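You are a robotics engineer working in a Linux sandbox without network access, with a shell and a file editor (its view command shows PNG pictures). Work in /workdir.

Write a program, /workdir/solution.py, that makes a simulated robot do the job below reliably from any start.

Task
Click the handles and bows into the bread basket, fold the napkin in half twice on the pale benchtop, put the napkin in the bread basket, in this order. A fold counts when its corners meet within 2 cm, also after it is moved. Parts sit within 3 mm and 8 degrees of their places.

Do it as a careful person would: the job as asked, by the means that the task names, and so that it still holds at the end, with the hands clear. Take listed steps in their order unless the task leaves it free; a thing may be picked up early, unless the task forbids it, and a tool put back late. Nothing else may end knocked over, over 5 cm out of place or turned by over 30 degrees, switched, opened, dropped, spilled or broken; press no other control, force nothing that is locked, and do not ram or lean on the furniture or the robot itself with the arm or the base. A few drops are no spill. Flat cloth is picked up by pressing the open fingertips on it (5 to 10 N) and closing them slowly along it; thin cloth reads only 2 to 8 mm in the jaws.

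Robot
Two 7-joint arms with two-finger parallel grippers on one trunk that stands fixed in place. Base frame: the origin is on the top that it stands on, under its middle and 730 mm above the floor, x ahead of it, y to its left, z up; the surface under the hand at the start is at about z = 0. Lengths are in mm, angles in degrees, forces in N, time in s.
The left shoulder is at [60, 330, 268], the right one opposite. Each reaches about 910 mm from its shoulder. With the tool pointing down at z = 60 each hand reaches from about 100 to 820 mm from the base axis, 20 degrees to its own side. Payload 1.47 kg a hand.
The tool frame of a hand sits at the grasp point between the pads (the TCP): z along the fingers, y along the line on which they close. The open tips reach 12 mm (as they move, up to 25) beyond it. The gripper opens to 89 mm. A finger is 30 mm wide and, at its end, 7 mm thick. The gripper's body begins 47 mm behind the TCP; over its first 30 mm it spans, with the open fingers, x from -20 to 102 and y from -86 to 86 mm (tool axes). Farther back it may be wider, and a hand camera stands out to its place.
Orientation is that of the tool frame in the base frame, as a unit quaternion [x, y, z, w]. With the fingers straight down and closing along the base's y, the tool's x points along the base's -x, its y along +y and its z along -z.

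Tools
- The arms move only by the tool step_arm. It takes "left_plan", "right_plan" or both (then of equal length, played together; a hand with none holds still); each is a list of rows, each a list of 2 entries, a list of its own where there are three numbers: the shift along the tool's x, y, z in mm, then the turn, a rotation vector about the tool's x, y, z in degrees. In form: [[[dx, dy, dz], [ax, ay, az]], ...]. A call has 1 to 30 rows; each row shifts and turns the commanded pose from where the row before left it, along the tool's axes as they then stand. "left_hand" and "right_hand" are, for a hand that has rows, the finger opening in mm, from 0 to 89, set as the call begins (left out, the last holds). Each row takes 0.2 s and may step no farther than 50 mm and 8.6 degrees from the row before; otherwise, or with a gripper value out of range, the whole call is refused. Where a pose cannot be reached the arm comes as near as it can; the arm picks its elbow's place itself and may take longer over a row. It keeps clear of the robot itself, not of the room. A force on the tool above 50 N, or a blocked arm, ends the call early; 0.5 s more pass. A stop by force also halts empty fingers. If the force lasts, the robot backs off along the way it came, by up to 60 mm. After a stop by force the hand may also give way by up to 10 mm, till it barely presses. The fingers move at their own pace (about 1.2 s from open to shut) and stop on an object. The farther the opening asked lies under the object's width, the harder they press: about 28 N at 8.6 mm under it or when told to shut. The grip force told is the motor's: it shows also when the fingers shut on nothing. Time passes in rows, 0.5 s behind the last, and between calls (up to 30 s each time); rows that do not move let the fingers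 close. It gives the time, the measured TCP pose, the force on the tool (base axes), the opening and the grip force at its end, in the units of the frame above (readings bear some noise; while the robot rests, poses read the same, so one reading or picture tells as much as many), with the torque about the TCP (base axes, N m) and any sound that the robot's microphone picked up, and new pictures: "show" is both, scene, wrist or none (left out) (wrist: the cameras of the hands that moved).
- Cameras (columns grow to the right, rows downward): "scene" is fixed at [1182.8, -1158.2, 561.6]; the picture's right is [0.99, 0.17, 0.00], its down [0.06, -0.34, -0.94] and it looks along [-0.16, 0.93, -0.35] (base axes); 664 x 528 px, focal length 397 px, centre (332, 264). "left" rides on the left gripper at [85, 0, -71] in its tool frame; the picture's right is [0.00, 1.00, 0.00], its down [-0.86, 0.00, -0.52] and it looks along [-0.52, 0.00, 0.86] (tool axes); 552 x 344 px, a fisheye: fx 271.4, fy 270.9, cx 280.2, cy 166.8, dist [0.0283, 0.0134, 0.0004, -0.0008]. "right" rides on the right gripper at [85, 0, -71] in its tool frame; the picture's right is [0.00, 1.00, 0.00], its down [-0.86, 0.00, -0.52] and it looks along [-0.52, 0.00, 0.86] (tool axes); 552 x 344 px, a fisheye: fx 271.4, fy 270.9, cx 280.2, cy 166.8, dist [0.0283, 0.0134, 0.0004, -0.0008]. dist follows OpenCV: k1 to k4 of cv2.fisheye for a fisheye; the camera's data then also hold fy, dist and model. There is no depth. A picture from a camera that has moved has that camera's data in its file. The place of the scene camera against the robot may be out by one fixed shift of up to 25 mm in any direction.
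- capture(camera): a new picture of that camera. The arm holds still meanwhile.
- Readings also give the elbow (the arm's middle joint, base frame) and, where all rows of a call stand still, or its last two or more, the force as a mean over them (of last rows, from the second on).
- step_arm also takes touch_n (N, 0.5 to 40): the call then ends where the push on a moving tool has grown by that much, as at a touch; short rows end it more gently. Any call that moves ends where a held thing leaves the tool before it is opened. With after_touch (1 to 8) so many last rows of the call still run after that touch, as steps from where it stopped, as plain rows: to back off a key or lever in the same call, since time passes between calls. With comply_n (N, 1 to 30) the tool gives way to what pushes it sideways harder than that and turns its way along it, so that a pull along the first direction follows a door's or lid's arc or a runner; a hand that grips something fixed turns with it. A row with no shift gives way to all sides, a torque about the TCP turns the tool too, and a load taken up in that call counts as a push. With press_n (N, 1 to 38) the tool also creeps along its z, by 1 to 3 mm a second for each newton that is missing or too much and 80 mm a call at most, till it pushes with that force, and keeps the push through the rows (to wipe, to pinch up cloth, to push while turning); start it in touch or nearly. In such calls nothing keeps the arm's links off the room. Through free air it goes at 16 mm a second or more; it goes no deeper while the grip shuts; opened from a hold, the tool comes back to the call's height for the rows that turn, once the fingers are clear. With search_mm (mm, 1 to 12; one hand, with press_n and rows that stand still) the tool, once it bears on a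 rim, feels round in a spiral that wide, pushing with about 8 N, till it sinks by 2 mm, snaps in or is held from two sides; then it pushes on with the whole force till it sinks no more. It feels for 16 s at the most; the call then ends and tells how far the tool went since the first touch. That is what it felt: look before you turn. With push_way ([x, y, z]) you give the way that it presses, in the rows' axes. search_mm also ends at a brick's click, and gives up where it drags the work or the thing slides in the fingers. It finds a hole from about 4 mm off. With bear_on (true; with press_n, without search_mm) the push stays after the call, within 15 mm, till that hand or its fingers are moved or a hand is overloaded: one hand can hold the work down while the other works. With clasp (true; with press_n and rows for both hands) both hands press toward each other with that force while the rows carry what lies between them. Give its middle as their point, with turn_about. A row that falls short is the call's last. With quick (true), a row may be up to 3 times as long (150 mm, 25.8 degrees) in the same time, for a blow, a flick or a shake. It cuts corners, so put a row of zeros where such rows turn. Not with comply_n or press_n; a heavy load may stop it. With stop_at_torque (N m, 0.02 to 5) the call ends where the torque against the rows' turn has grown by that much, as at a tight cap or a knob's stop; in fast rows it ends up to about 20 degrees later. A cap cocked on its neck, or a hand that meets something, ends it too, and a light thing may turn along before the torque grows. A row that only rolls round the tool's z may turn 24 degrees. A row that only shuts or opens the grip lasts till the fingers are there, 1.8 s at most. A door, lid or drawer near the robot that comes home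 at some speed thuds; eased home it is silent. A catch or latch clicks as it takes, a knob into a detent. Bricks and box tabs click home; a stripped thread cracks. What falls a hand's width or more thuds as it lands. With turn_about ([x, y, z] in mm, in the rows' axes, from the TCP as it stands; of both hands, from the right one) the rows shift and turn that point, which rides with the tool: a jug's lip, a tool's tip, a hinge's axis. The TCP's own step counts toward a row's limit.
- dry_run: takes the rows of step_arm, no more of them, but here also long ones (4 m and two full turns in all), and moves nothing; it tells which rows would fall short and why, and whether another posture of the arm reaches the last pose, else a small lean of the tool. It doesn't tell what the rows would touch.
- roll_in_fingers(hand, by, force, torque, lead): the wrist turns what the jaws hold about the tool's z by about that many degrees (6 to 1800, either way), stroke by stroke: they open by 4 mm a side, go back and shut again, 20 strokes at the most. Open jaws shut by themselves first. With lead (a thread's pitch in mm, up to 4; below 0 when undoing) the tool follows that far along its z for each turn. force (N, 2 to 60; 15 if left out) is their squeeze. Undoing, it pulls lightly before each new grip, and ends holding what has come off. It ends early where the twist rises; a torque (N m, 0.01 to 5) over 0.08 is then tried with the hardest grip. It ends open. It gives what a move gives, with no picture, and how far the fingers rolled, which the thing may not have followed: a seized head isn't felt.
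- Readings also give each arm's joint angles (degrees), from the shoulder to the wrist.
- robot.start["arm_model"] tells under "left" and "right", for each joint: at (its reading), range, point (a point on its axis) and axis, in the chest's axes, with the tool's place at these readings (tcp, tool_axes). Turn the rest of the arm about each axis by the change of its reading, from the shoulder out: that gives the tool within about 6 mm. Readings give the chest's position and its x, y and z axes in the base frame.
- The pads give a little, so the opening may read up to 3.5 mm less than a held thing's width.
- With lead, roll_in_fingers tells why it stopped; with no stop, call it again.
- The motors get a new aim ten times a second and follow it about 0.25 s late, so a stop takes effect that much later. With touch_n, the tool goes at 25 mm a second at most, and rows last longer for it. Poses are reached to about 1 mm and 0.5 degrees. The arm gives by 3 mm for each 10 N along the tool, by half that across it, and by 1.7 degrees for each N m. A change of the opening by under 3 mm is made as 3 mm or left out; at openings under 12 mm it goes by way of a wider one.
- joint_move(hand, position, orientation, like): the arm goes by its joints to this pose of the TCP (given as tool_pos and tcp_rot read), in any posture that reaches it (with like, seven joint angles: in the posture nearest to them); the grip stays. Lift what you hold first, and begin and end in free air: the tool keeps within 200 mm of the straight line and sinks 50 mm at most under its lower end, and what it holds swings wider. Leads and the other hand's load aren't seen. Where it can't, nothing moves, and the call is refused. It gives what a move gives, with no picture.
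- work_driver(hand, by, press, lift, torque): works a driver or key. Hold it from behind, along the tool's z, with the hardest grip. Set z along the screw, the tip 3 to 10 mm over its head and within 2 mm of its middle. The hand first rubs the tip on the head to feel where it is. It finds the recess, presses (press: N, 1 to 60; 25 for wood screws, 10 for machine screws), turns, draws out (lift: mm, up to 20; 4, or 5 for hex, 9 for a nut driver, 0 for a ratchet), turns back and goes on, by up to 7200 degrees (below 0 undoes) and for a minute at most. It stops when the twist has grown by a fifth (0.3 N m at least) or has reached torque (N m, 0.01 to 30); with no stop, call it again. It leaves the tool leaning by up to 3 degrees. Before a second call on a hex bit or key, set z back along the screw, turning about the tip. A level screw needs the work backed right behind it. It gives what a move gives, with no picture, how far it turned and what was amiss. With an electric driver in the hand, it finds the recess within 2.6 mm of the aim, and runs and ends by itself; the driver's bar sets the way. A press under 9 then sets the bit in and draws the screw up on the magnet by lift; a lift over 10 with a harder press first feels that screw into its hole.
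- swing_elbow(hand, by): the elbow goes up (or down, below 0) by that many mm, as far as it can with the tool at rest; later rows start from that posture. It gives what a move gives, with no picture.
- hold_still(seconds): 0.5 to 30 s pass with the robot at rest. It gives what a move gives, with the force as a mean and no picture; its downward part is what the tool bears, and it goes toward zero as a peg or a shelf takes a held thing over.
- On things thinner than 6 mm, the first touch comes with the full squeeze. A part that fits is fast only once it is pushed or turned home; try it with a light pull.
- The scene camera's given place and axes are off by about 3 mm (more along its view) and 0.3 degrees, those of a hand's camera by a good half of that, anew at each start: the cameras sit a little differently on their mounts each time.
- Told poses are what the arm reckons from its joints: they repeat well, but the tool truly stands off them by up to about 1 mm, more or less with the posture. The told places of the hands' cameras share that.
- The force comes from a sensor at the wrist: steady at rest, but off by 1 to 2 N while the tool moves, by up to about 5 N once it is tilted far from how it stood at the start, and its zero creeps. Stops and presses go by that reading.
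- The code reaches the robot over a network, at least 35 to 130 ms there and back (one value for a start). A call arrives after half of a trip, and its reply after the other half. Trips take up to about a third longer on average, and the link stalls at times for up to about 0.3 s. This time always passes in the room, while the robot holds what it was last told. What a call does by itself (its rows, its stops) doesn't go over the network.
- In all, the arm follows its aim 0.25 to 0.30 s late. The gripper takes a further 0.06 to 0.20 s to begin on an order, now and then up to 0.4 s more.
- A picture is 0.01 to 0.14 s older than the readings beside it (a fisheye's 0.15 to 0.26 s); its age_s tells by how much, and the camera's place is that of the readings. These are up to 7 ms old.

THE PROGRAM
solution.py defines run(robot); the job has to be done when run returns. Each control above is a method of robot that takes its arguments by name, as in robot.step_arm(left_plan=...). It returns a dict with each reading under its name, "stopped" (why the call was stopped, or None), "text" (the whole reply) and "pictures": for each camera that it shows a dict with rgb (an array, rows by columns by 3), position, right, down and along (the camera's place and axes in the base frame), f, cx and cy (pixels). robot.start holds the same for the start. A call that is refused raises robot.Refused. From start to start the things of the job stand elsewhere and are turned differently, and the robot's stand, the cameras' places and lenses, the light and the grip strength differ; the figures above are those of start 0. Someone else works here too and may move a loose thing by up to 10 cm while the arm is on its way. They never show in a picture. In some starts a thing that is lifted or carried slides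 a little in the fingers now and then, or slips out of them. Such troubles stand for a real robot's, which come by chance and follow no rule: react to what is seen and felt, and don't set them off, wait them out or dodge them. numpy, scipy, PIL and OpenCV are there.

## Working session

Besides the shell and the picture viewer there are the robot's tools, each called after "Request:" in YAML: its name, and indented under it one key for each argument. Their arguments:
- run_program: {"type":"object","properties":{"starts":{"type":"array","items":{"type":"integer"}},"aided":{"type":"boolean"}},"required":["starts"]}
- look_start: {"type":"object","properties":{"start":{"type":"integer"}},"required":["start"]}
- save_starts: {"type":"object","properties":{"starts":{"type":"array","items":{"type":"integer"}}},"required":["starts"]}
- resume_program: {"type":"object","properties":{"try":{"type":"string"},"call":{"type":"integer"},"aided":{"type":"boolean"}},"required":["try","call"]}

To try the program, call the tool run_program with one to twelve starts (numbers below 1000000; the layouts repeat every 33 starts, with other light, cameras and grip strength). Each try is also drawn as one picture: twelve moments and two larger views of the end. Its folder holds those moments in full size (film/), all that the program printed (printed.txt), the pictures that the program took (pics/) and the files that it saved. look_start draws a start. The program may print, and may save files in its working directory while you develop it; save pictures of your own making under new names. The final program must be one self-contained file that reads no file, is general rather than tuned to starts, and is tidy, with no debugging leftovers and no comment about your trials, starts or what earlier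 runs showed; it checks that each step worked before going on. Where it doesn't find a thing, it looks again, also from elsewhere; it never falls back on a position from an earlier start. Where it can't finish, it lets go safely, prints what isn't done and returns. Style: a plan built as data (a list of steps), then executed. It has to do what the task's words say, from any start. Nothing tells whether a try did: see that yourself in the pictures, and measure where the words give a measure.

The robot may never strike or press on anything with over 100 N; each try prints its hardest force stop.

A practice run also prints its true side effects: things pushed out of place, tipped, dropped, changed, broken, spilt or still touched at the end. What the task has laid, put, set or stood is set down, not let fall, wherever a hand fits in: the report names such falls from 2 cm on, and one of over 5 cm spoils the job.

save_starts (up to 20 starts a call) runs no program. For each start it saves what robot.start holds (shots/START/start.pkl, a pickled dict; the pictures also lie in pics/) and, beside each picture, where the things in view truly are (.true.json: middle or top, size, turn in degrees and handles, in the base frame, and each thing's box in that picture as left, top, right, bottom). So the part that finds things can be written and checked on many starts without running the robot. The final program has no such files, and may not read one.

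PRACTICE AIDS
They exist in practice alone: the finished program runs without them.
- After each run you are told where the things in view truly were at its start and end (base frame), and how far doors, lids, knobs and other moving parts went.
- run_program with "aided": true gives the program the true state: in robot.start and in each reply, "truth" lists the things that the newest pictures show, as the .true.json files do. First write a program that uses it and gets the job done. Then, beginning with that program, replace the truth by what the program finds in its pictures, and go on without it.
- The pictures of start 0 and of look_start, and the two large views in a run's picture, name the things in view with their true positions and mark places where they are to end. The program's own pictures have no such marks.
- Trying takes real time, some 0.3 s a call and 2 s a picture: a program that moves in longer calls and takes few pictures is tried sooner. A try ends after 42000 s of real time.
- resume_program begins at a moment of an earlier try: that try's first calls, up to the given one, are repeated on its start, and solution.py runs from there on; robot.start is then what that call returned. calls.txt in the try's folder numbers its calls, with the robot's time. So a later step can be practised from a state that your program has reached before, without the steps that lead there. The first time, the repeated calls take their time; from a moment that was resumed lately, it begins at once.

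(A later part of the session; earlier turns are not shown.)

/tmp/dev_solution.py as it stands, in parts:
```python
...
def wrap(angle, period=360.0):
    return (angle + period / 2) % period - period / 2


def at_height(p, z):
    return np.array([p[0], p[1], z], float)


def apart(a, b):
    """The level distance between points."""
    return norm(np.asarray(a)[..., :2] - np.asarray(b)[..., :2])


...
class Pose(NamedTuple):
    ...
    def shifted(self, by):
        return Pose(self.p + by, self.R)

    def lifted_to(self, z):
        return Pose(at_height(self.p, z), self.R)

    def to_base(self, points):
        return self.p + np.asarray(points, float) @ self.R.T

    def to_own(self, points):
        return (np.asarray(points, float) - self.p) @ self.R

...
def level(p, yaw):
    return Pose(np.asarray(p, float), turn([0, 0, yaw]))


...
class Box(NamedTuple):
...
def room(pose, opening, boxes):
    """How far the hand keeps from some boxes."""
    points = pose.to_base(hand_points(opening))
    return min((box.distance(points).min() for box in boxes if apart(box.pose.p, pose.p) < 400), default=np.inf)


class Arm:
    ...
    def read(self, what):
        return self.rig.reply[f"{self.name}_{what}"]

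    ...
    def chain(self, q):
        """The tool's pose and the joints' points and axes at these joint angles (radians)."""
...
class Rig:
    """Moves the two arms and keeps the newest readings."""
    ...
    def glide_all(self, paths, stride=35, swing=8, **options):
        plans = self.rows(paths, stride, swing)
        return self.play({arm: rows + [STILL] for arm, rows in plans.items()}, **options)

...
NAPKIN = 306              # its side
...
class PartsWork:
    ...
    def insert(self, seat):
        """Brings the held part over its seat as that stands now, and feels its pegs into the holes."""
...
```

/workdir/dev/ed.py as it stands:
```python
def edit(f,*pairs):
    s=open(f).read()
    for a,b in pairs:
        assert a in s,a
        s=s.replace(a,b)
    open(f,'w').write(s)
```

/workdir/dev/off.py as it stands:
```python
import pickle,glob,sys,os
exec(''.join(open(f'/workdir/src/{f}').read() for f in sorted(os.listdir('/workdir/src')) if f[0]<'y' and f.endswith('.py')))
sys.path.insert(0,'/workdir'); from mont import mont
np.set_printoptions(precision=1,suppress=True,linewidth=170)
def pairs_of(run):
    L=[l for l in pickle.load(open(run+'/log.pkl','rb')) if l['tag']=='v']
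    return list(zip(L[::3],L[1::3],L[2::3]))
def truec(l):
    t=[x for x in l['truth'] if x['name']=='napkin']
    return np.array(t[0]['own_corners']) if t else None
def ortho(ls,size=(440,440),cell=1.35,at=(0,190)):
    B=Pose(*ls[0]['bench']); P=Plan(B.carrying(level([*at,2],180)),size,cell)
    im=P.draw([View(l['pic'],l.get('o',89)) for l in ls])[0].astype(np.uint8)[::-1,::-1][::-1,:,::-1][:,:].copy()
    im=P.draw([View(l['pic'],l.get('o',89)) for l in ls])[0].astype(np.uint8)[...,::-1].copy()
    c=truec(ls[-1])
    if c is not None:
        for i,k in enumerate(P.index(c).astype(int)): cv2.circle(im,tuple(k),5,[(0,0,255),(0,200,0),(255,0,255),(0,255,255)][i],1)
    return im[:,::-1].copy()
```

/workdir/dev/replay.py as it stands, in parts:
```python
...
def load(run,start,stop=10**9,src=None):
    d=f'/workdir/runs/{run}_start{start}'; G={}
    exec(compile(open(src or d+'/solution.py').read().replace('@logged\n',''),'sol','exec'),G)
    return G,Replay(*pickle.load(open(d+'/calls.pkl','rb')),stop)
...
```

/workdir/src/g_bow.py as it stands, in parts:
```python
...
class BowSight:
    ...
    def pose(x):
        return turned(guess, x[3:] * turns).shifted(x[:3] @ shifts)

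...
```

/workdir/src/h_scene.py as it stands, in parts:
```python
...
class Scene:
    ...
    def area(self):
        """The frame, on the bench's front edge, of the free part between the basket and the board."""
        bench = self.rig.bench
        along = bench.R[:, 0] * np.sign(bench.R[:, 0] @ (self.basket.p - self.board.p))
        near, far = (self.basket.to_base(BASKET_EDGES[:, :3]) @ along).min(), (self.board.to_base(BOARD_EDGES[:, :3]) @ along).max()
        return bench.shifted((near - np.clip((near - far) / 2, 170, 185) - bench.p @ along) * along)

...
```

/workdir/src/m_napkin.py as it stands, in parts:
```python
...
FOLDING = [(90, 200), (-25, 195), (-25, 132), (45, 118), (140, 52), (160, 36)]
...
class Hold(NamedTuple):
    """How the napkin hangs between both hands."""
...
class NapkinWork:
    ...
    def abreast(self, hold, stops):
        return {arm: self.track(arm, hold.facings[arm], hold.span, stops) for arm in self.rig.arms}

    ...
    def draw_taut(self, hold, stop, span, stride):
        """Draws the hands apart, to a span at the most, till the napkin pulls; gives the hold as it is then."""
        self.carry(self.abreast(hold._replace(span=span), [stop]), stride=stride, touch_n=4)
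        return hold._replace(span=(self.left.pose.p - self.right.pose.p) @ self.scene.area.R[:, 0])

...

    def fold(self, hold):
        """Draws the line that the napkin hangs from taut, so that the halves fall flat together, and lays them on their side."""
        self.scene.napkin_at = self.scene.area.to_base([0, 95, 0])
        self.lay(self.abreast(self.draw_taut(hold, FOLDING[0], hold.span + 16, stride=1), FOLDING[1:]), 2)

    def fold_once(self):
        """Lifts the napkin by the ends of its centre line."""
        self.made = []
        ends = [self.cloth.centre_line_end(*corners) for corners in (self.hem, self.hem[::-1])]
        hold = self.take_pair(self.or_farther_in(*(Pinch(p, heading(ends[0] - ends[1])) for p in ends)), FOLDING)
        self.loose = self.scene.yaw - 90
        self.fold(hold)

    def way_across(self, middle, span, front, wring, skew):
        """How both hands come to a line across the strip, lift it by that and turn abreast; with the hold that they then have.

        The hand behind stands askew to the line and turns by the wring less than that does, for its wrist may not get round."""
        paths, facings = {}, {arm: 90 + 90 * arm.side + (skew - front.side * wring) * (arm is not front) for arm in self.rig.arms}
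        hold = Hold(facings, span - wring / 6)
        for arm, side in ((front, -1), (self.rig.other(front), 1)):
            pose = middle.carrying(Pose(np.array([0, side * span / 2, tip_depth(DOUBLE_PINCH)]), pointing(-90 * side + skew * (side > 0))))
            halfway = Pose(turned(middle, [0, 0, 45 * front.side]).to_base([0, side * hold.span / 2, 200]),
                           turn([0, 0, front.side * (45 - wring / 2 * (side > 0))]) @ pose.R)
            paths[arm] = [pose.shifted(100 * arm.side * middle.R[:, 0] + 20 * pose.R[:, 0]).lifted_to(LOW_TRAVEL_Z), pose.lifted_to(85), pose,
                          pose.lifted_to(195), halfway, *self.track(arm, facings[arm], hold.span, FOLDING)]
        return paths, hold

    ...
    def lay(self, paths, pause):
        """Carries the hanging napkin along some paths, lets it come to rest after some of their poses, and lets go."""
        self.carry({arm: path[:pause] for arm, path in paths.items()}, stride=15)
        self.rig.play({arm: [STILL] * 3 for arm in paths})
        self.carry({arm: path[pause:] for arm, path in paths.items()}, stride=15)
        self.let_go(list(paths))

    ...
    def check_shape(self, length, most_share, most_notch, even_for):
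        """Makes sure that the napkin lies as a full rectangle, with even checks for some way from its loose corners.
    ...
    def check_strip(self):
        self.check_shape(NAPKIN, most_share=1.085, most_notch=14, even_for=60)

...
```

```bash
cd /workdir; python3 - <<'P'
import sys; sys.path.insert(0,'dev')
from ed import edit
edit('src/m_napkin.py',
("self.check_shape(NAPKIN, most_share=1.085,","self.check_shape(NAPKIN, most_share=1.066,"),
("hold = Hold(facings, span - wring / 6)","hold = Hold(facings, span - wring / 3.5)"),
("""    def fold(self, hold):
        \"\"\"Draws the line that the napkin hangs from taut, so that the halves fall flat together, and lays them on their side.\"\"\"
        self.scene.napkin_at = self.scene.area.to_base([0, 95, 0])
        self.lay(self.abreast(self.draw_taut(hold, FOLDING[0], hold.span + 16, stride=1), FOLDING[1:]), 2)
""","""    def fold(self, hold, longest):
        \"\"\"Draws the line that the napkin hangs from taut, so that the halves fall flat together, and lays them on their side.\"\"\"
        self.scene.napkin_at = self.scene.area.to_base([0, 95, 0])
        self.lay(self.abreast(self.draw_taut(hold, FOLDING[0], longest, stride=1), FOLDING[1:]), 2)
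"""),
("""        self.loose = self.scene.yaw - 90
        self.fold(hold)
""","""        self.loose = self.scene.yaw - 90
        self.fold(hold, hold.span + 16)
"""),
("""        self.fold(hold)
        rig.glide_all({arm: [arm.pose.shifted(60""","""        self.fold(hold, max(hold.span + 16, size[1] - 19))
        rig.glide_all({arm: [arm.pose.shifted(60"""),
)
P
python3 /tmp/calls.py 127 116 1660 1702 q | cut -c1-220 | head -50; python3 /tmp/f2.py 129 | cut -c1-200 | head -30
```

```text
1018 1661.5 step_arm {left_hand: 44.0,right_hand: 44.0} l[-10.3,32.2,44.6] lean0 yaw179.0 F[0,-1,1] o44.0 q[-51,33,65,131,-45,44,45] r[-7.6,174.3,45.2] lean0 yaw-0.7 F[0,0,0] o43.2 q[60,42,3,87,-2,51,-116] 
1019 1662.3 step_arm {left_hand: 44.0,right_hand: 44.0} l[-10.3,32.2,44.8] lean0 yaw179.0 F[0,-1,0] o44.0 q[-51,33,65,131,-45,44,45] r[-7.7,174.2,45.5] lean0 yaw-0.8 F[0,0,0] o43.6 q[60,42,3,87,-2,51,-116] 
1020 1664.0 step_arm {touch_n: 4} l[-10.0,32.5,26.3] lean0 yaw179.0 F[0,0,1] o44.0 q[-48,35,61,131,-48,42,47] r[-6.8,173.4,25.4] lean0 yaw-0.8 F[0,0,1] o43.6 q[60,45,3,86,-3,49,-115] stopped in row 6 (right hand): the fo
1021 1665.4 step_arm {press_n: 20} l[-10.9,28.4,24.8] lean0 yaw178.9 F[-2,0,20] o46.0 q[-47,35,60,130,-49,41,47] r[-2.7,170.9,24.6] lean1 yaw-1.0 F[-2,-2,18] o44.8 q[60,45,3,86,-3,49,-115] 
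1022 1671.2 step_arm {left_hand: 0.0,right_hand: 0.0,press_n: 20} l[-9.4,26.7,27.1] lean0 yaw179.3 F[-1,2,22] o7.2 q[-47,34,60,130,-48,41,47] r[-2.4,169.5,25.9] lean1 yaw-1.0 F[1,-2,20] o4.0 q[60,45,3,86,-4,48,-115] 
1023 1672.1 step_arm {} l[-9.3,31.7,30.1] lean0 yaw179.2 F[0,0,1] o3.6 q[-48,34,61,131,-47,42,46] r[-6.0,171.9,26.0] lean0 yaw-0.7 F[0,1,4] o3.6 q[60,45,3,87,-4,48,-115] 
1024 1677.7 step_arm {} l[62.1,90.1,199.3] lean0 yaw-89.9 F[0,-1,0] o3.6 q[-110,32,122,137,-30,65,121] r[-72.1,90.2,197.2] lean1 yaw44.9 F[0,0,0] o3.6 q[45,31,11,80,-6,70,-169] 
1025 1679.5 step_arm {touch_n: 4} l[64.2,90.0,200.9] lean0 yaw-90.0 F[0,-3,1] o3.6 q[-111,33,122,137,-30,65,120] r[-73.3,91.5,197.9] lean0 yaw45.0 F[0,3,0] o3.6 q[44,31,11,80,-6,70,-169] stopped in row 6 (right hand): th
1026 1682.9 step_arm {} l[63.3,-24.3,129.6] lean0 yaw-90.2 F[1,-3,0] o3.6 q[-59,26,68,119,-30,54,115] r[-73.7,-26.9,132.7] lean0 yaw45.1 F[-1,3,0] o3.6 q[40,53,11,54,-9,73,-177] 
1027 1684.1 step_arm {} l[63.3,-24.2,129.6] lean0 yaw-90.2 F[1,-3,0] o3.6 q[-59,26,68,119,-30,54,115] r[-73.6,-26.9,132.7] lean0 yaw45.1 F[-1,3,0] o3.6 q[40,53,11,54,-9,73,-177] 
1029 1687.9 step_arm {} l[64.2,159.5,37.5] lean0 yaw-89.7 F[1,-4,1] o3.6 q[-108,17,106,160,-35,29,121] r[-72.7,159.6,36.8] lean0 yaw44.7 F[0,3,2] o3.6 q[44,36,17,102,-14,44,-158] 
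1031 1689.5 step_arm {left_hand: 34.0,right_hand: 34.0} l[64.6,159.8,37.2] lean0 yaw-89.7 F[0,-1,0] o33.6 q[-108,17,107,161,-36,29,122] r[-73.3,159.4,35.7] lean0 yaw44.7 F[0,0,0] o33.6 q[44,36,17,102,-14,45,-158] 
1032 1691.1 step_arm {} l[65.1,159.7,107.8] lean0 yaw-89.7 F[0,-1,0] o33.6 q[-121,35,124,157,-38,50,125] r[-72.9,160.8,105.7] lean0 yaw44.9 F[0,0,0] o33.6 q[42,29,19,100,-12,53,-159] 
1033 1692.5 step_arm {} l[125.1,160.0,149.3] lean0 yaw-89.7 F[0,0,0] o33.6 q[-130,44,126,154,-39,62,117] r[-133.6,161.1,149.5] lean0 yaw44.9 F[0,0,0] o33.6 q[36,16,21,111,-7,54,-165] 
1034 1696.2 joint_move {} l[667.3,310.4,279.9] lean0 yaw-105.2 F[0,0,0] o33.6 q[-74,23,-2,78,1,79,0] 
1035 1700.2 joint_move {} r[-25.4,176.4,236.1] lean18 yaw-120.1 F[0,0,0] o33.6 q[63,14,-1,104,0,44,2] 
1036 1701.2 step_arm {right_hand: 0.0} r[-25.3,176.6,236.1] lean18 yaw-120.0 F[0,0,0] o0.0 q[63,14,-1,104,0,44,2] 
9 113l strip 4,2 6,0 [321,158] [(2.7,3.1),(3.1,3.5)] 125>135[3.1,3.9] hz[-37,-41,-38,-38] u[93,98,90,95] v[22,22,25,27] z[3,2,1,1]
16 119l strip -6,4 -16,9 [319,158] [(3.3,2.4)] 127>134[3.3,2.4] hz[-41,-36,-41,-31] u[75,74,81,68] v[24,27,28,35] z[10,11,1,1]
38 121l strip 12,0 8,-1 [321,156] [(3.6,2.4)] 126>139[3.6,2.4] hz[-31,-54,-26,-27] u[72,62,84,88] v[22,3,32,31] z[3,1,2,1]
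41 116l strip 4,-3 11,29 [321,164] [(2.8,2.8),(2.8,4.8),(2.4,4.4),(3.2,4.4)] 134>137[2.8,2.8] hz[-40,-33,-25,-37] u[73,77,82,45] v[22,24,42,25] z[1,1,1,1]
318 151l strip 5,-1 4,-3 [320,159] [(9.7,2.7)] 276>290[1.9,1.9] hz[2,-36,-36,-37] u[-156,-153,161,157] v[40,23,21,19] z[1,1,4,1]
```

```bash
cd /workdir; cat src/h_scene.py
```

```text
# ---------------------------------------------------------------- the scene

class Grip(NamedTuple):
    """A way to hold a part, in the part's frame."""
    point: tuple          # where the fingers take it
    turns: list           # that take x to a line on which they may close, with their costs
    most_roll: int        # how far the hand may be rolled about that line against the pegs
    width: float          # the jaws read up to a quarter less
    opening: float        # with which they come and go
    face: np.ndarray      # points round the grip on which a pad may bear
    holds: list           # where the point may lie on the pads: off their middle and back from their tips
    under: float = np.inf      # the height that the fingertips have to stay under


class Kind(NamedTuple):
    name: str
    grips: list           # the best first
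    shape: np.ndarray     # points on its outside
    rests: dict           # the tilts at which it may be let go on the bench, with their costs
    pegs: list            # where they begin
    doubt: tuple          # how far they may be off when it is held: along the rim and across it
    dabs: int             # how often their holes are felt for before it is taken anew

    @property
    def box(self):
        return Box(level((self.shape.max(0) + self.shape.min(0)) / 2, 0), np.ptp(self.shape, axis=0) / 2)


FIRM = 4      # the cost of a grip that just bears setting a part in
STALK = np.outer((-4, -2, 0, 2, 4), UP)
BY_TOP = Grip((0, 0, 48.5), [(turn([angle, 0, 0]) @ turn([0, 0, 90]), abs(angle) / 10) for angle in (0, 20, -20)], 40,
              11, 34, np.zeros((1, 3)), [(0, 14)])
BY_FOOT = Grip((40, 0, 12), [(np.eye(3), 0)], 120, 14, 30, STALK, [(0, 6), (10.5, 3.7), (-10.5, 3.7), (0, 3)])
BY_ROPE = Grip((0, 0, 48.5), [(turn([0, 90, 0]), FIRM)], 180, 11, 40, np.zeros((1, 3)), [(0, 10), (0, 5), (0, 2)])
BY_SIDES = Grip((0, 0, 0), [(turn([0, 0, 90]), 0)], 40, 18, 50, STALK, [(0, 9)])
BY_LOOPS = Grip((0, 0, 0), [(np.eye(3), 0)], 180, BOW_LENGTH, 58, np.array([(0, y, z) for y in range(-9, 10, 2) for z in (-3, -1, 1, 3)]),
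                list(itertools.product((0, 6, -6, 11, -11, 15, -15), (8, 6.5, 5, 3.5, 2, 0, -2))))
BY_STEM = Grip((0, 0, -8), [(turn([0, 0, angle]), FIRM) for angle in range(0, 180, 30)], 180, 12, 24, STALK,
               list(itertools.product((0, 12, -12), (8, 5, 2, 0))), under=-4.5)
HANDLE = Kind("handle", [BY_TOP, BY_FOOT, BY_ROPE], ARCH, {HANDLE_REST: 0}, [(-40, 0, 0), (40, 0, 0)], (7, 3.5), 30)
TWINE_BOW = Kind("bow", [BY_LOOPS, BY_STEM], BOW, {66: 0, 78: 0, 90: 1, 100: 10, 180: 30}, [(0, 0, -12)], (3, 5), 50)
PEG_LENGTH = 11


class Seat:
    def __init__(self, name, kind, place):
        self.name, self.kind, self.place = name, kind, place      # place: of its part, in the basket's frame


SEATS = [Seat(f"{name} handle", HANDLE, level([x, 0, RIM_Z], 90)) for name, x in (("left", RIM), ("right", -RIM))] + [
    Seat(f"{name} bow", TWINE_BOW, level([x, RIM, RIM_Z + 12], 0)) for name, x in (("left", 70), ("middle", 0), ("right", -70))]
RACK = [level([x, 0, 22], 90) for x in (-60, -110)]      # the handles on the board
BOARD_BOXES = [Box(level([0, 0, 4], 0), (130, 60, 4)), Box(level([50, 0, 11], 0), (57, 47, 11)), Box(level([-85, 0, 11], 0), (37, 52, 11))]
BASKET_BOXES = [Box(level([0, 0, 0], 0), (125, 125, 4))] + [
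    Box(level(RIM * way(yaw) + RIM_Z / 2 * UP, yaw), (7.5, 125, RIM_Z / 2)) for yaw in (0, 90, 180, 270)]
LOOKOUTS = [(u, depth, 0) for depth in (200, 450) for u in (-340, 340, 0)]      # from these all of the bench is seen
CLOSE_UP = ((-70, -25), (70, -25), (0, 45))                                       # the camera's shifts for a look in depth
SWEEP = ((-70, -55), (70, -55), (70, 55), (-70, 55))


class Scene:
    """Finds things and keeps where they were last seen."""

    def __init__(self, rig):
        self.rig = rig
        self.board = self.basket = self.napkin_at = self.heap = None
        self.rack, self.racked = list(RACK), list(RACK)      # where on the board handles may stand, and where they do
        self.bows, self.filled = [], []                      # the loose bows, and the seats with a part

    @property
    def yaw(self):
        return heading(self.rig.bench.R[:, 0])

    @property
    def area(self):
        """The frame, on the bench's front edge, of the free part between the basket and the board."""
        bench = self.rig.bench
        along = bench.R[:, 0] * np.sign(bench.R[:, 0] @ (self.basket.p - self.board.p))
        near, far = (self.basket.to_base(BASKET_EDGES[:, :3]) @ along).min(), (self.board.to_base(BOARD_EDGES[:, :3]) @ along).max()
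        return bench.shifted((near - np.clip((near - far) / 2, 170, 185) - bench.p @ along) * along)

    def basket_gap(self, points):
        return np.abs(self.basket.to_own(points)[..., :2]).max(-1) - 125

    def mark(self, without=None):
        """Tells the rig what stands on the bench, but for the part at a pose."""
        groups = [(self.board, BOARD_BOXES), (self.basket, BASKET_BOXES)] + [(bow, [TWINE_BOW.box]) for bow in self.bows]
        groups += [(self.board.carrying(place), [HANDLE.box]) for place in self.racked]
        groups += [(self.basket.carrying(seat.place), [seat.kind.box]) for seat in self.filled]
        self.rig.boxes = [Box(frame.carrying(box.pose), box.half) for frame, boxes in groups for box in boxes
                          if without is None or len(boxes) > 1 or norm(frame.p - without.p) > 10]
        self.rig.boxes += [self.heap] if self.heap else []

    def forget_heap(self):
        self.heap = None
        self.mark()

    def places(self, *first):
        """Where to look for a thing: at these places, then all over the bench."""
        return [at_height(p, 0) for p in first] + list(self.rig.bench.to_base(LOOKOUTS))

    def find_bench(self):
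        """Finds the bench's front edge and its ends; if need be, the hands turn their cameras."""
        rig = self.rig
        views = [View(rig.robot.start["pictures"][arm.name], arm.opening) for arm in rig.arms]
        for lean in (-25, 50, 0):
            bench, score = locate(views, BENCH_EDGES, level([450, 0, 0], 90), (1900, 1300), np.arange(-60, 61, 2))
            if score > 0.1:
                rig.bench = bench
                return
            rig.glide_all({arm: [turned(arm.pose, [0, lean, 0])] for arm in rig.arms})
            views += [rig.see(arm) for arm in rig.arms]
        raise Setback("the bench's edge is not in view")

    def survey(self):
        """Finds the bench and what is on it, and how the cameras sit on the hands."""
        self.find_bench()
        views, middle = [], self.rig.bench.carrying(level([0, 300, 0], 0))
        for row in np.reshape(self.places(), (2, -1, 3)):
            for place in row:
                with contextlib.suppress(Setback):
                    views += self.rig.look(place, 400)
            self.board, board = locate(views, BOARD_EDGES, middle, (1200, 640), np.arange(0, 360, 4))
            self.basket, basket = locate(views, BASKET_EDGES, middle, (1200, 640), np.arange(-45, 45, 3))
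            if min(board, basket) > 0.35:
                break
        self.napkin_at = middle.p
        with contextlib.suppress(Setback):
            pose, size = Cloth(views, middle, (1200, 640), 2).rectangle(self.yaw)
            self.napkin_at, self.heap = pose.p, Box(pose, (*size / 2, 40))
        self.mark()
        self.find_board()
        views = self.find_basket()
        self.basket = max((turned(self.basket, [0, 0, yaw]) for yaw in (0, 90, 180, 270)),
                          key=lambda pose: sum(dark_spot(views, p)[1] for p in pose.to_base(HOLES)))
        self.mark()
        for arm in sorted(self.rig.arms, key=lambda arm: arm.parked):
            views = []
            for yaw, distance in ((0, 240), (120, 330), (240, 280)):
                with contextlib.suppress(Setback):
                    views += self.rig.look(at_height(self.basket.p, RIM_Z), distance, arms=[arm], yaws=range(yaw, yaw + 90, 30))
            arm.mount = true_mount(views, self.basket)

    def check_found(self):
        if self.basket_gap(self.board.p) < 50:
            raise Setback("the basket and the board are not told apart")

    def find(self, name, edges, last, turns, distance, **how):
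        """The pose of a thing and a view from right above it."""
        places = self.places(last.p)
        while places and len(places) < 12:
            place = places.pop(0)
            with contextlib.suppress(Setback):
                views = self.rig.look(place, distance, **how)
                pose, score = locate(views, edges, Pose(place, last.R), (700, 700), turns)
                if score > 0.35 and apart(pose.p, place) < 50:
                    return pose, views
                places[:0] = [pose.p] if score > 0.35 else []
            distance = 340
        raise Setback(f"the {name} is nowhere to be seen")

    def find_board(self, **how):
        self.board, views = self.find("handle board", BOARD_EDGES, self.board, np.arange(0, 360, 4), 270, **how)
        self.mark()
        return views

    def find_basket(self, **how):
        self.basket, views = self.find("basket", BASKET_EDGES, self.basket, np.arange(-45, 45, 3), 330, shifts=((0, -40), (0, 60)), **how)
        self.mark()
        return views

    def find_seat(self, seat, arm, yaw):
        """Finds the basket and then, from close by, where exactly a seat's holes are."""
        try:
            self.find_basket(arms=[arm])
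        except Setback:
            self.find_basket()
        holes = self.basket.to_base(seat.place.to_base(seat.kind.pegs))
        with contextlib.suppress(Setback):
            views = self.rig.look(holes.mean(0), 210, arms=[arm], yaws=yaw + np.array([0, -30, 30, -60, 60]))
            spots, depths = zip(*(dark_spot(views, p) for p in holes))
            if min(depths) > DARK:
                self.basket = self.basket.shifted(np.mean(spots - holes, 0))

    def find_racked(self, **how):
        """Finds the board; a handle stands in its rack where no hole is seen empty. Of holes out of view nothing new is known."""
        views = self.find_board(**how)
        depths = [max(dark_spot(views, p)[1] for p in self.board.carrying(place).to_base(HANDLE.pegs)) for place in self.rack]
        self.racked = [place for place, depth in zip(self.rack, depths)
                       if depth < 0.4 and (depth > 0 or any(place is known for known in self.racked))]
        self.mark()

    def fallen_handle_near(self, place, distance, reach, least):
        views = self.rig.look(place, distance, SWEEP if distance > 250 else CLOSE_UP)
        for view, seat in itertools.product(views, self.filled):
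            view.hide(self.basket.carrying(seat.place).to_base(seat.kind.shape))
        guesses = [locate([view], ARCH_EDGES, level(place, 0), (2 * reach, 2 * reach), np.arange(0, 360, 10))[0] for view in views]
        handle, score = max((handle_at(views, guess) for guess in guesses), key=lambda found: found[1])
        if score < (0.3 if self.basket_gap(handle.p) < 0 else least):
            raise Setback("no handle lies there")
        return handle

    def find_fallen_handle(self, *first):
        """It is plain to see on the bench, less so in the basket, and faint on the board's wood."""
        plain = [(place, 280, 0.4) for place in self.places(*first, self.board.p, self.basket.p)]
        for place, reach, least in plain + [(self.board.p, 140, 0.2)]:
            with contextlib.suppress(Setback):
                handle = self.fallen_handle_near(place, 310, reach, least)
                return self.fallen_handle_near(at_height(handle.p, 0), 230, 80, least)
        raise Setback("the fallen handle is nowhere to be seen")

    def look_at_bows(self, place, distance):
        """Brings the loose bows round a place up to date; gives the bows, loose or not, that are close to it."""
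        views = self.rig.look(place, distance, SWEEP if distance > 250 else CLOSE_UP)
        seen = [bow for bow in bows_in(views) if apart(bow.p, place) < 0.7 * distance]
        seated = [self.basket.to_base(seat.place.p) for seat in self.filled]
        self.bows = [bow for bow in self.bows if apart(bow.p, place) > 0.25 * distance and all(apart(bow.p, new.p) > 20 for new in seen)]
        self.bows += [bow for bow in seen if all(norm(bow.p - p) > 30 for p in seated)]
        self.mark()
        return [bow for bow in seen if apart(bow.p, place) < 60]

    def find_bows(self, *first):
        """Looks round till it knows of a loose bow."""
        for place in self.places(*first, self.board.to_base([60, 0, 0]), self.basket.p):
            if not self.bows:
                with contextlib.suppress(Setback):
                    self.look_at_bows(place, 320)
        if not self.bows:
            raise Setback("no loose bow is to be seen")
```

```bash
cd /workdir; ls -d runs/*127*116* tries/*127*116* 2>/dev/null; cat /tmp/calls.py | head -20; sed -n 1,423p src/c_arm.py
```

```text
runs/127_start116
exec(open('/workdir/dev/off.py').read())
run,s,t0,t1=sys.argv[1],sys.argv[2],float(sys.argv[3]),float(sys.argv[4])
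st,C=pickle.load(open(f'/workdir/runs/{run}_start{s}/calls.pkl','rb')); B=Pose(*[l for l in pickle.load(open(f'/workdir/runs/{run}_start{s}/log.pkl','rb')) if l['bench']][3]['bench'])
t=0
for i,(n,a,r) in enumerate(C):
    if isinstance(r,dict) and 't' in r: t=r['t']
    if t0<=t<=t1 and n not in('capture','dry_run'):
        if isinstance(r,str): print(i,n,'REFUSED',r[:100]); continue
        hs=[h for h in('left','right') if h+'_plan' in a or a.get('hand')==h]
        o=f'{i} {t:.1f} {n} '+str({k:v for k,v in a.items() if k in('touch_n','press_n','left_hand','right_hand')})
        for h in hs:
            R=Rotation.from_quat(r[h+'_tcp_rot']).as_matrix()
            o+=f" {h[0]}{B.to_own(r[h+'_tool_pos']).round(1).tolist()} lean{tilt(-R[:,2]):.0f} yaw{wrap(heading(R[:,1])-heading(B.R[:,0])):.1f} F{np.round(r[h+'_ft_force']).astype(int).tolist()} o{r[h+'_opening']}"
            if len(sys.argv)>5: o+=f" q{np.round(r[h+'_joint angles']).astype(int).tolist()}"
        print(o.replace(', ',',').replace("'",''),(r['stopped'] or '')[:70])
# ---------------------------------------------------------------- arms

STILL = [[0, 0, 0], [0, 0, 0]]
WIDE = 89                 # the full opening
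EMPTY = 0.6               # jaws that read less hold nothing
WRIST = 247               # from the TCP back to the wrist's last bend
TRAVEL_Z = 190            # height of the TCP above which nothing on the bench is in the way
LOW_TRAVEL_Z = 150        # the same where the arm can't get that high
BENCH_DEPTH = 800
WALL_GAP = 90             # what joints keep from the wall behind the bench
CLUTTER = 560, 360        # the depth from which, and the height up to which, they keep off what stands along that wall
SIGHT = 18                # how far the middle of a hand's clear view leans from the fingers' way
PARK_YAW = {"left": -15, "right": 200}      # from the bench's length
DETOURS = [(0, 0), (25, 0), (-25, 0), (0, -20), (50, 0), (-50, 0)]      # of the first two joints, where the straight way isn't free
POST = np.array([[0, 0, 30, 55], [0, 0, 100, 55]] + [[-0.27 * z, 0, 100 + z, 45] for z in range(75, 500, 75)])
HAND = np.array([[0, 0, -110, 42], [0, 45, -65, 25], [0, -45, -65, 25], [78, 0, -80, 38], [0, 0, 0, 25]])


def between(*poses):
    """The poses with others put in between, so that no step is long."""
    steps = [poses[0]]
    for a, b in zip(poses, poses[1:]):
        spin = turn_of(a.R.T @ b.R)
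        count = int(max(norm(b.p - a.p) / 130, norm(spin) / 50)) + 1
        steps += [Pose(a.p + (b.p - a.p) * i / count, a.R @ turn(spin * i / count)) for i in range(1, count)] + [b]
    return steps


def gap(balls, others):
    """The least room between two sets of balls, given as rows of x, y, z and radius."""
    return (norm(balls[:, None, :3] - others[:, :3]) - balls[:, None, 3] - others[:, 3]).min()


def cylinder(radius, *heights):
    return np.array([radius * way(angle) + z * UP for angle in range(0, 360, 30) for z in heights])


def in_a_row(*shifts):
    return [(shift, 0) for shift in shifts]


def tip_depth(opening):
    """How far the fingertips reach beyond the TCP."""
    return float(np.interp(opening, [0, 15, 30, 45, 55, 70, 89], [24.6, 25.4, 25, 23.7, 22.1, 18.9, 12.6]))


@functools.cache
def hand_points(opening):
    """Points on the hand's outside in the tool frame, from the fingertips back to the wrist."""
    half, tip = opening / 2, tip_depth(opening)
    edge = [(15, half, tip), (15, half + 7.5, tip), (15, half + 7.5, tip - 8), (15, half + 8, tip - 16), (15, half + 9, tip - 26),
            (15, half + 12, tip - 37), (15, half + 19, tip - 46), (15, half + 28, tip - 58),
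            (20, 56 + opening / 3, -47), (20, 25, -47), (20, 56 + opening / 3, -80)]
    fingers = [(x * a, y * b, z) for x, y, z in edge for a in (-1, -0.5, 0, 0.5, 1) for b in (-1, 1)]
    camera = [(x, y, z) for x in (45, 60, 75, 90, 102) for y in (-22, 0, 22) for z in (-47, -90)]
    return np.vstack([fingers, camera, cylinder(42, -100, -125, -150, -175, -200)])


class Box(NamedTuple):
    pose: Pose
    half: tuple

    def distance(self, points):
        beyond = np.abs(self.pose.to_own(points)) - self.half
        return norm(np.maximum(beyond, 0)) + np.minimum(beyond.max(-1), 0)


def room(pose, opening, boxes):
    """How far the hand keeps from some boxes."""
    points = pose.to_base(hand_points(opening))
    return min((box.distance(points).min() for box in boxes if apart(box.pose.p, pose.p) < 400), default=np.inf)


class Arm:
    """The readings and the kinematics of one arm."""

    def __init__(self, rig, name, model, chest):
        self.rig, self.name, self.side = rig, name, 1 if name == "left" else -1
        self.parked = self.stays = False      # stays: it holds something where it is while the other arm works
        self.hang = 0                         # how far what it holds reaches below the fingertips
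        self.mount = level([0, 0, 0], 0)      # where its camera truly sits, in the camera's told frame
        self.rest, self.limits = np.radians(model["at"]), np.radians(model["range"])
        self.points, self.axes = chest.to_base(model["point"]), unit(model["axis"]) @ chest.R.T
        self.tool = chest.carrying(Pose(model["tcp"], Rotation.from_matrix(np.transpose(model["tool_axes"])).as_matrix()))
        self.base, self.sense = at_height(self.points[0], 0), np.sign(self.axes[0, 2])

    def read(self, what):
        return self.rig.reply[f"{self.name}_{what}"]

    @property
    def pose(self):
        return Pose(np.array(self.read("tool_pos")), Rotation.from_quat(self.read("tcp_rot")).as_matrix())

    @property
    def opening(self):
        return self.read("opening")

    @property
    def joints(self):
        return np.radians(self.read("joint angles"))

    @property
    def force(self):
        return np.array(self.rig.reply.get(f"{self.name}_mean force") or self.read("ft_force"))

    def chain(self, q):
        """The tool's pose and the joints' points and axes at these joint angles (radians)."""
        R, t, points, axes = np.eye(3), np.zeros(3), np.empty((7, 3)), np.empty((7, 3))
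        for i, vector in enumerate(self.axes * (q - self.rest)[:, None]):
            points[i], axes[i] = R @ self.points[i] + t, R @ self.axes[i]
            R = R @ cv2.Rodrigues(vector)[0]
            t = points[i] - R @ self.points[i]
        return Pose(t, R).carrying(self.tool), points, axes

    def balls(self, q):
        """Balls that stand for the arm, from its foot to its hand."""
        tool, points, _ = self.chain(q)
        shoulder, elbow, wrist = points[1], points[3], points[4]
        centres = [self.base + 40 * UP, self.base + 150 * UP, shoulder, (shoulder + elbow) / 2, elbow,
                   (2 * elbow + wrist) / 3, (elbow + 2 * wrist) / 3, wrist, points[6], *tool.to_base(HAND[:, :3])]
        return np.c_[centres, [78, 78, 100, 125, 110, 55, 55, 55, 55, *HAND[:, 3]]]

    def solve(self, pose, q):
        """The joint angles that lead from q to a pose; None where it is out of reach that way."""
        low, high = self.limits[:, 0] + 0.1, self.limits[:, 1] - 0.1
        low[3] = 0.72
        for _ in range(20):
            tool, points, axes = self.chain(q)
            error = np.r_[pose.p - tool.p, 200 * cv2.Rodrigues(pose.R @ tool.R.T)[0].ravel()]
            if np.abs(error).max() < 1:
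                return q
            ease = np.array([1, 1, 0.3, 1, 1, 1, 1])
            for _ in range(2):
                J = np.vstack([np.cross(axes, tool.p - points).T, 200 * axes.T]) * ease
                step = ease * (J.T @ np.linalg.solve(J @ J.T + 100 * np.eye(6), error))
                ease = ease * ~((q <= low) & (step < 0) | (q >= high) & (step > 0))
            q = np.clip(q + step / max(1, np.abs(step).max() / 0.6), low, high)
        return None

    def seeds(self, pose):
        """Rough postures for a pose, elbow up: the wrist as usual and, close by, turned over."""
        wrist = pose.p - WRIST * pose.R[:, 2] - self.base
        roll = heading(wrist) - heading(pose.R[:, 1]) - 90
        yield np.radians([self.sense * heading(wrist), 5, 0, 105, 0, 65, self.sense * wrap(roll)])
        for side in (1, -1) if norm(wrist[:2]) < 300 else ():
            yield np.radians([self.sense * heading(wrist), -20, 0, 150, 160 * side, -50,
                              self.sense * wrap(roll + 180) + 15 * side])

    def posture(self, *poses):
        """The strain of going through these poses in the easiest posture, and the joint angles at each."""
        best = np.inf, None
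        for q in self.seeds(poses[0]):
            path, stops, least = [], [], 50
            for pose in between(*poses):
                q = self.solve(pose, q)
                least = min(least, -np.inf if q is None else self.rig.leeway(self, q))
                if least < 0:
                    break
                path.append(q)
                stops += [q] * any(pose is given for given in poses)
            else:
                _, lift, swivel, elbow, twist, wrist, roll = np.degrees(path).T
                strain = ((np.minimum(0, lift + 45) / 15) ** 2 + (swivel / 50) ** 2 + ((elbow - 100) / 52) ** 4 + (twist / 100) ** 2
                          + (np.maximum(0, 35 - abs(wrist)) / 15) ** 2 + (roll / 135) ** 4).max() + ((50 - least) / 13) ** 2
                strain += self.rig.flip_cost * (wrist[0] < 0)
                if strain < best[0]:
                    best = strain, stops
        return best

    def strain(self, *poses):
        return self.posture(*poses)[0]

    def above(self, *poses):
        """The pose in free air from which the hand comes down to these poses."""
        overs = [poses[0].lifted_to(max(poses[0].p[2], z)) for z in (TRAVEL_Z + self.hang, TRAVEL_Z, LOW_TRAVEL_Z)]
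        return next((over for over in overs if np.isfinite(self.strain(over, *poses))), overs[-1])

    def easiest(self, p, yaw):
        """The pose at a place with the tips leant outward or inward as far as eases the arm."""
        across = np.cross(unit(at_height(p, 0) - self.base), UP)
        poses = {lean: Pose(p, turn(lean * across) @ pointing(yaw)) for lean in (0, 14, 28, 42, -14, -28)}
        return poses[min(poses, key=lambda lean: self.strain(poses[lean]) + (lean / 25) ** 2)]


class Rig:
    """Moves the two arms and keeps the newest readings."""

    def __init__(self, robot):
        self.robot, self.reply, self.bench = robot, robot.start, None
        self.boxes, self.snapped = [], False      # what stands on the bench; whether a click has been heard
        self.looks, self.vain_looks = [], []      # the targets and headings of this try's looks, and of those of failed tries
        self.flip_cost = 0                        # of turning a wrist over, which takes room from the other hand
        self.losses = []                          # the places under the hands when things left them, the latest first
        chest = Pose(np.array(robot.start["chest position"]), np.transpose(robot.start["chest axes"]))
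        self.arms = [Arm(self, name, robot.start["arm_model"][name], chest) for name in ("left", "right")]

    @property
    def fell_short(self):
        return "hand out of reach" in self.reply["text"]

    def other(self, arm):
        return self.arms[1 - self.arms.index(arm)]

    def call(self, control, **args):
        try:
            self.reply = getattr(self.robot, control)(**args)
        except self.robot.Refused as refusal:
            raise Setback(f"{control} was refused: {refusal}") from None
        self.snapped |= "heard: snap" in self.reply["text"]
        if "left the tool" in str(self.reply["stopped"]):
            self.losses[:0] = [at_height(arm.pose.p, 0) for arm in self.arms if not arm.parked]
        return self.reply

    def clearance(self, arm, q):
        """How far a posture keeps from the other arm as that stands."""
        other = self.other(arm)
        return gap(arm.balls(q)[2:], other.balls(other.joints)[2:])

    def leeway(self, arm, q):
        """How far a posture keeps from the other arm's foot; below zero also where it would touch anything else."""
        balls = arm.balls(q)
        _, depth, z = self.bench.to_own(balls[4:, :3]).T
        if depth.max() > BENCH_DEPTH - WALL_GAP or ((depth > CLUTTER[0]) & (z < CLUTTER[1])).any():
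            return -1
        low = balls[4:9][balls[4:9, 2] - balls[4:9, 3] < 110]
        if len(low) and min([(low[:, 2] - low[:, 3]).min()] + [(box.distance(low[:, :3]) - low[:, 3]).min() for box in self.boxes]) < 15:
            return -1
        other = self.other(arm)
        if other.stays and self.clearance(arm, q) < 10:
            return -1
        if gap(balls[4:], POST) < 0 or gap(balls[7:], balls[:3]) < -10:
            return -1
        return gap(balls[4:], balls[:3] + np.r_[other.base - arm.base, 0])

    def strain(self, paths):
        """The strain of taking one arm or both along their poses, in step."""
        total, shapes = 0, []
        for arm, poses in paths.items():
            strain, stops = arm.posture(*poses)
            if stops is None:
                return np.inf
            total += strain
            shapes.append([arm.balls(q) for q in stops + [(a + b) / 2 for a, b in zip(stops, stops[1:])]])
        least = min(map(gap, *shapes)) if len(shapes) == 2 else np.inf
        return total + (max(0, 25 - least) / 15) ** 2 if least > -5 else np.inf

    def rows(self, paths, stride, swing):
        """The rows that take each arm along its poses, all arms in step."""
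        plans = {arm: [] for arm in paths}
        now = {arm: arm.pose for arm in paths}
        for goals in zip(*paths.values()):
            legs = {arm: (goal.p - now[arm].p, turn_of(now[arm].R.T @ goal.R)) for arm, goal in zip(paths, goals)}
            count = max(int(max(norm(shift) / stride, norm(spin) / swing)) + 1 for shift, spin in legs.values())
            for (arm, (shift, spin)), goal in zip(legs.items(), goals):
                for i in range(count):
                    own = shift @ now[arm].R @ turn(spin * i / count)
                    plans[arm].append([(own / count).tolist(), (spin / count).tolist()])
                now[arm] = goal
        return plans

    def play(self, plans, opening=None, **options):
        """Runs rows; tells why they were stopped, if they were."""
        for first in range(0, max(map(len, plans.values())), 30):
            args = {f"{arm.name}_plan": rows[first:first + 30] for arm, rows in plans.items()}
            if opening is not None:
                args.update({f"{arm.name}_hand": float(opening) for arm in plans})
            for arm in plans:
                arm.parked = False
            if self.call("step_arm", **args, **options)["stopped"] or self.fell_short:
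                break
        return self.reply["stopped"]

    def glide_all(self, paths, stride=35, swing=8, **options):
        plans = self.rows(paths, stride, swing)
        return self.play({arm: rows + [STILL] for arm, rows in plans.items()}, **options)

    def glide(self, arm, *poses, **options):
        return self.glide_all({arm: poses}, **options)

    def reach(self, arm, *poses, **options):
        """Glides through free air and makes sure that the tool arrives."""
        stopped = self.glide(arm, *poses, **options)
        if not stopped and norm(arm.pose.p - poses[-1].p) > 1.2:
            stopped = self.glide(arm, poses[-1])
        if stopped or norm(arm.pose.p - poses[-1].p) > 5:
            raise Setback(f"the {arm.name} hand did not get to its place: {stopped or 'out of reach'}")

    def wait(self, arm, rows=1, **options):
        return self.play({arm: [STILL] * rows}, **options)

    def can_glide(self, paths):
        plans = self.rows(paths, 4000, 360)
        text = self.robot.dry_run(**{f"{arm.name}_plan": rows for arm, rows in plans.items()})["text"]
        return "fall short" not in text

    def rise(self, arm):
        """Takes the hand straight up, clear of all that stands on the bench."""
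        if arm.pose.p[2] < LOW_TRAVEL_Z - 5:
            self.glide(arm, arm.above(arm.pose))

    def swing_to(self, arm, pose, *onward):
        """Goes by the joints to a pose in free air, in a posture that suits the onward poses too."""
        stops = arm.posture(pose, *onward)[1]
        if stops is None or self.clearance(arm, stops[0]) < min(-10, self.clearance(arm, arm.joints)):
            raise Setback(f"the {arm.name} hand can't reach {pose.p.round()}")
        self.rise(arm)
        arm.parked = False
        if arm.opening > EMPTY and arm.read("gripper_force") > 5:
            self.swing_in(arm, stops[0])
        for _ in range(6):
            if self.swing(arm, pose, stops[0]) or not any(self.swing(arm, arm.chain(q)[0], q) for q in self.stopovers(arm, stops[0])):
                break
        if norm(arm.pose.p - pose.p) > 10:
            raise Setback(f"the {arm.name} arm finds no way to {pose.p.round()}")

    def swing(self, arm, pose, q):
        """One move by the joints; tells whether the way was free and the robot took it on."""
        if min(self.clearance(arm, step) for step in np.linspace(arm.joints, q, 12)[1:]) < min(-10, self.clearance(arm, arm.joints)):
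            return False
        try:
            self.call("joint_move", hand=arm.name, position=pose.p.tolist(),
                      orientation=Rotation.from_matrix(pose.R).as_quat().tolist(), like=np.degrees(q).tolist())
        except Setback:
            return False
        if self.reply["stopped"]:
            raise Setback(f"the {arm.name} arm was held up: {self.reply['stopped']}")
        return True

    def swing_in(self, arm, goal):
        """Goes part of the way to a goal inside the arc that leads there, so that nothing is carried along the bench's edge."""
        q = min(np.linspace(arm.joints, goal, 9)[2:-2], key=lambda q: self.bench.to_own(arm.chain(q)[0].p)[1])
        tool = arm.chain(q)[0]
        for short in np.array([220, 180, 140]) - self.bench.to_own(tool.p)[1]:
            pose = tool.shifted(short * self.bench.R[:, 1])
            stop = arm.solve(pose, q) if short > 40 and apart(tool.p, arm.pose.p) > 60 else None
            if stop is not None and self.leeway(arm, stop) > 20 and self.swing(arm, pose, stop):
                return

    def stopovers(self, arm, goal):
        """Yields postures, safe to go to, on the way to a goal; first those from which the rest of the way is free too."""
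        start = arm.joints
        least = min(0, self.clearance(arm, start), self.clearance(arm, goal) - 1)

        def free(a, b):
            return np.abs(b - a).max() > 0.2 and all(self.leeway(arm, q) > 0 and arm.chain(q)[0].p[2] > LOW_TRAVEL_Z - 10
                                                     and self.clearance(arm, q) > least for q in np.linspace(a, b, 9)[1:])

        partway = [start + share * (goal - start) * np.isin(range(7), joints)
                   for joints, share in itertools.product(([5], [4, 6], [0, 1, 2, 3], range(7)), (1, 0.5))]
        aside = [q + np.radians(np.pad(detour, (0, 5))) for detour in DETOURS for q in partway]
        yield from (q for q in aside if free(start, q) and free(q, goal))
        yield from (q for q in partway if free(start, q))

    def park(self, arm):
        """Swings the arm out along the bench, away from the work."""
        if not arm.parked and not arm.stays:
            yaw = heading(self.bench.R[:, 0]) + PARK_YAW[arm.name]
            pose = Pose(arm.base + 590 * way(yaw) + 280 * UP, pointing(yaw + 180))
            try:
                self.swing_to(arm, pose)
            except Setback:
                self.draw_apart()
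                self.swing_to(arm, pose)
            arm.parked = True

    def draw_apart(self):
        """Glides each free hand a little way up and off the other arm."""
        for arm in self.arms:
            poses = [arm.pose.shifted(130 * way(yaw) + 50 * UP) for yaw in range(0, 360, 45)]
            ends = [(pose, arm.solve(pose, arm.joints)) for pose in poses if not arm.stays and not arm.parked]
            for _, pose in cheapest((-self.clearance(arm, q), pose) for pose, q in ends if q is not None and self.leeway(arm, q) > 0)[:1]:
                self.rise(arm)
                self.glide(arm, pose.lifted_to(max(pose.p[2], arm.pose.p[2])))

    def travel(self, arm, *poses):
        """Brings the hand over the first of some poses, at a height where it touches nothing."""
        self.park(self.other(arm))
        self.swing_to(arm, arm.above(*poses), *poses)

    def try_travel(self, arm, *poses, onward=()):
        """Travels, if the arm can and then also gets through the poses; tells whether it did."""
        try:
            self.park(self.other(arm))
            stays, self.other(arm).stays = self.other(arm).stays, False
            try:
                self.swing_to(arm, arm.above(*poses), *poses, *onward)
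            finally:
                self.other(arm).stays = stays
        except Setback:
            return False
        return self.can_glide({arm: poses})

    def begin_try(self, again):
        """After a setback, things are looked at from other sides than before."""
        self.looks, self.vain_looks = [], (self.vain_looks + self.looks) * again

    def see(self, arm):
        return View(self.robot.capture(camera=arm.name)["pictures"][arm.name], arm.opening, arm.mount)

    def look(self, target, distance, shifts=((0, 0),), arms=None, yaws=range(0, 360, 30)):
        """Views of a target from the easiest pose, with the camera shifted sideways and ahead by each of some amounts."""
        options = []
        for arm, yaw, slant in itertools.product(arms or self.arms, yaws, (0, 15, 30, 45)):
            R = pointing(yaw, slant - SIGHT)
            eye = target + distance * (np.cos(np.radians(slant)) * UP - np.sin(np.radians(slant)) * way(yaw))
            poses = [Pose(eye - R @ CAMERA.p + aside * R[:, 1] + ahead * way(yaw), R) for aside, ahead in shifts]
            if min(room(pose, 0, self.boxes) for pose in poses) < 20:
                continue
            moving = 0.3 * (arm.parked and not self.other(arm).parked) + norm(turn_of(arm.pose.R.T @ R)) / 600
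            stale = sum(apart(p, target) < 40 and abs(wrap(yaw - tried)) < 50 for p, tried in self.vain_looks)
            options.append((arm.strain(*poses) + (slant / 22) ** 2 + moving + 3 * stale, arm, yaw, poses))
        for _, arm, yaw, poses in cheapest(options)[:6]:
            with contextlib.suppress(Setback):
                self.travel(arm, *poses)
                self.looks.append((target, yaw))
                views = []
                for pose in poses:
                    self.reach(arm, pose, opening=0)
                    views.append(self.see(arm))
                return views
        raise Setback(f"no hand can look at {target.round()}")
```

```bash
cd /workdir; cat > /tmp/jm.py <<'E'
exec(open('/workdir/dev/off.py').read())
import glob
for d in sorted(glob.glob('/workdir/runs/127_start*'))+sorted(glob.glob('/workdir/runs/129_start*')):
    try: st,C=pickle.load(open(d+'/calls.pkl','rb')); L=pickle.load(open(d+'/log.pkl','rb'))
    except Exception as e: continue
    B=Pose(*[l for l in L if l['bench']][3]['bench'])
    class Rb: start=st
    rig=Rig(Rb); rig.bench=B
    K=[(l['t'],t) for l in L for t in l['truth'] if t['name']=='bread basket' and 'centre' in t]
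    moves=[(round(a[0]),round(b[0]),(B.to_own(b[1]['centre'])-B.to_own(a[1]['centre'])).round()[:2].tolist(),round(wrap(b[1]['yaw']-a[1]['yaw']))) for a,b in zip(K,K[1:]) if apart(np.array(a[1]['centre']),np.array(b[1]['centre']))>8]
    prev=st; low=[]
    for n,a,r in C:
        if isinstance(r,str) or 'left_joint angles' not in r: continue
        if n=='joint_move':
            arm=rig.arms[a['hand']=='right']; q0,q1=np.radians(prev[a['hand']+'_joint angles']),np.radians(r[a['hand']+'_joint angles'])
            k=min(K,key=lambda x:abs(x[0]-r['t']) if x[0]<r['t'] else 1e5+x[0])[1]; kb=level(at_height(k['centre'],0),k['yaw'])
            boxes=[Box(kb.lifted_to(50),(125,125,51))]
            rs=[(room(arm.chain(q)[0],0,boxes),arm.chain(q)[0].p[2]) for q in np.linspace(q0,q1,20)]
            m=min(rs); 
            if m[0]<12: low.append((round(r['t']),round(m[0]),round(m[1])))
        prev=r
    print(d[-12:],'moves',moves,'low',low[:8])
E
python3 /tmp/jm.py | cut -c1-300
```

```text
127_start101 moves [] low []
127_start104 moves [] low []
127_start105 moves [] low [(1360, -48, 63)]
127_start106 moves [] low []
127_start108 moves [] low []
127_start109 moves [] low []
127_start112 moves [] low []
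127_start113 moves [] low []
127_start116 moves [(1688, 1701, [82.0, 5.0], 7)] low [(1032, -15, 112), (1101, -38, 92), (1696, -35, 95)]
127_start119 moves [] low []
127_start160 moves [] low []
127_start169 moves [] low [(291, 9, 151)]
129_start101 moves [] low []
129_start113 moves [] low []
129_start116 moves [] low [(340, -16, 113), (404, -12, 118), (467, -15, 114), (540, -40, 90)]
129_start118 moves [] low []
129_start119 moves [] low []
129_start121 moves [] low [(378, -46, 85)]
129_start128 moves [] low []
129_start131 moves [] low []
129_start136 moves [] low []
129_start151 moves [] low [(369, -13, 116)]
129_start152 moves [] low []
129_start162 moves [] low []
```

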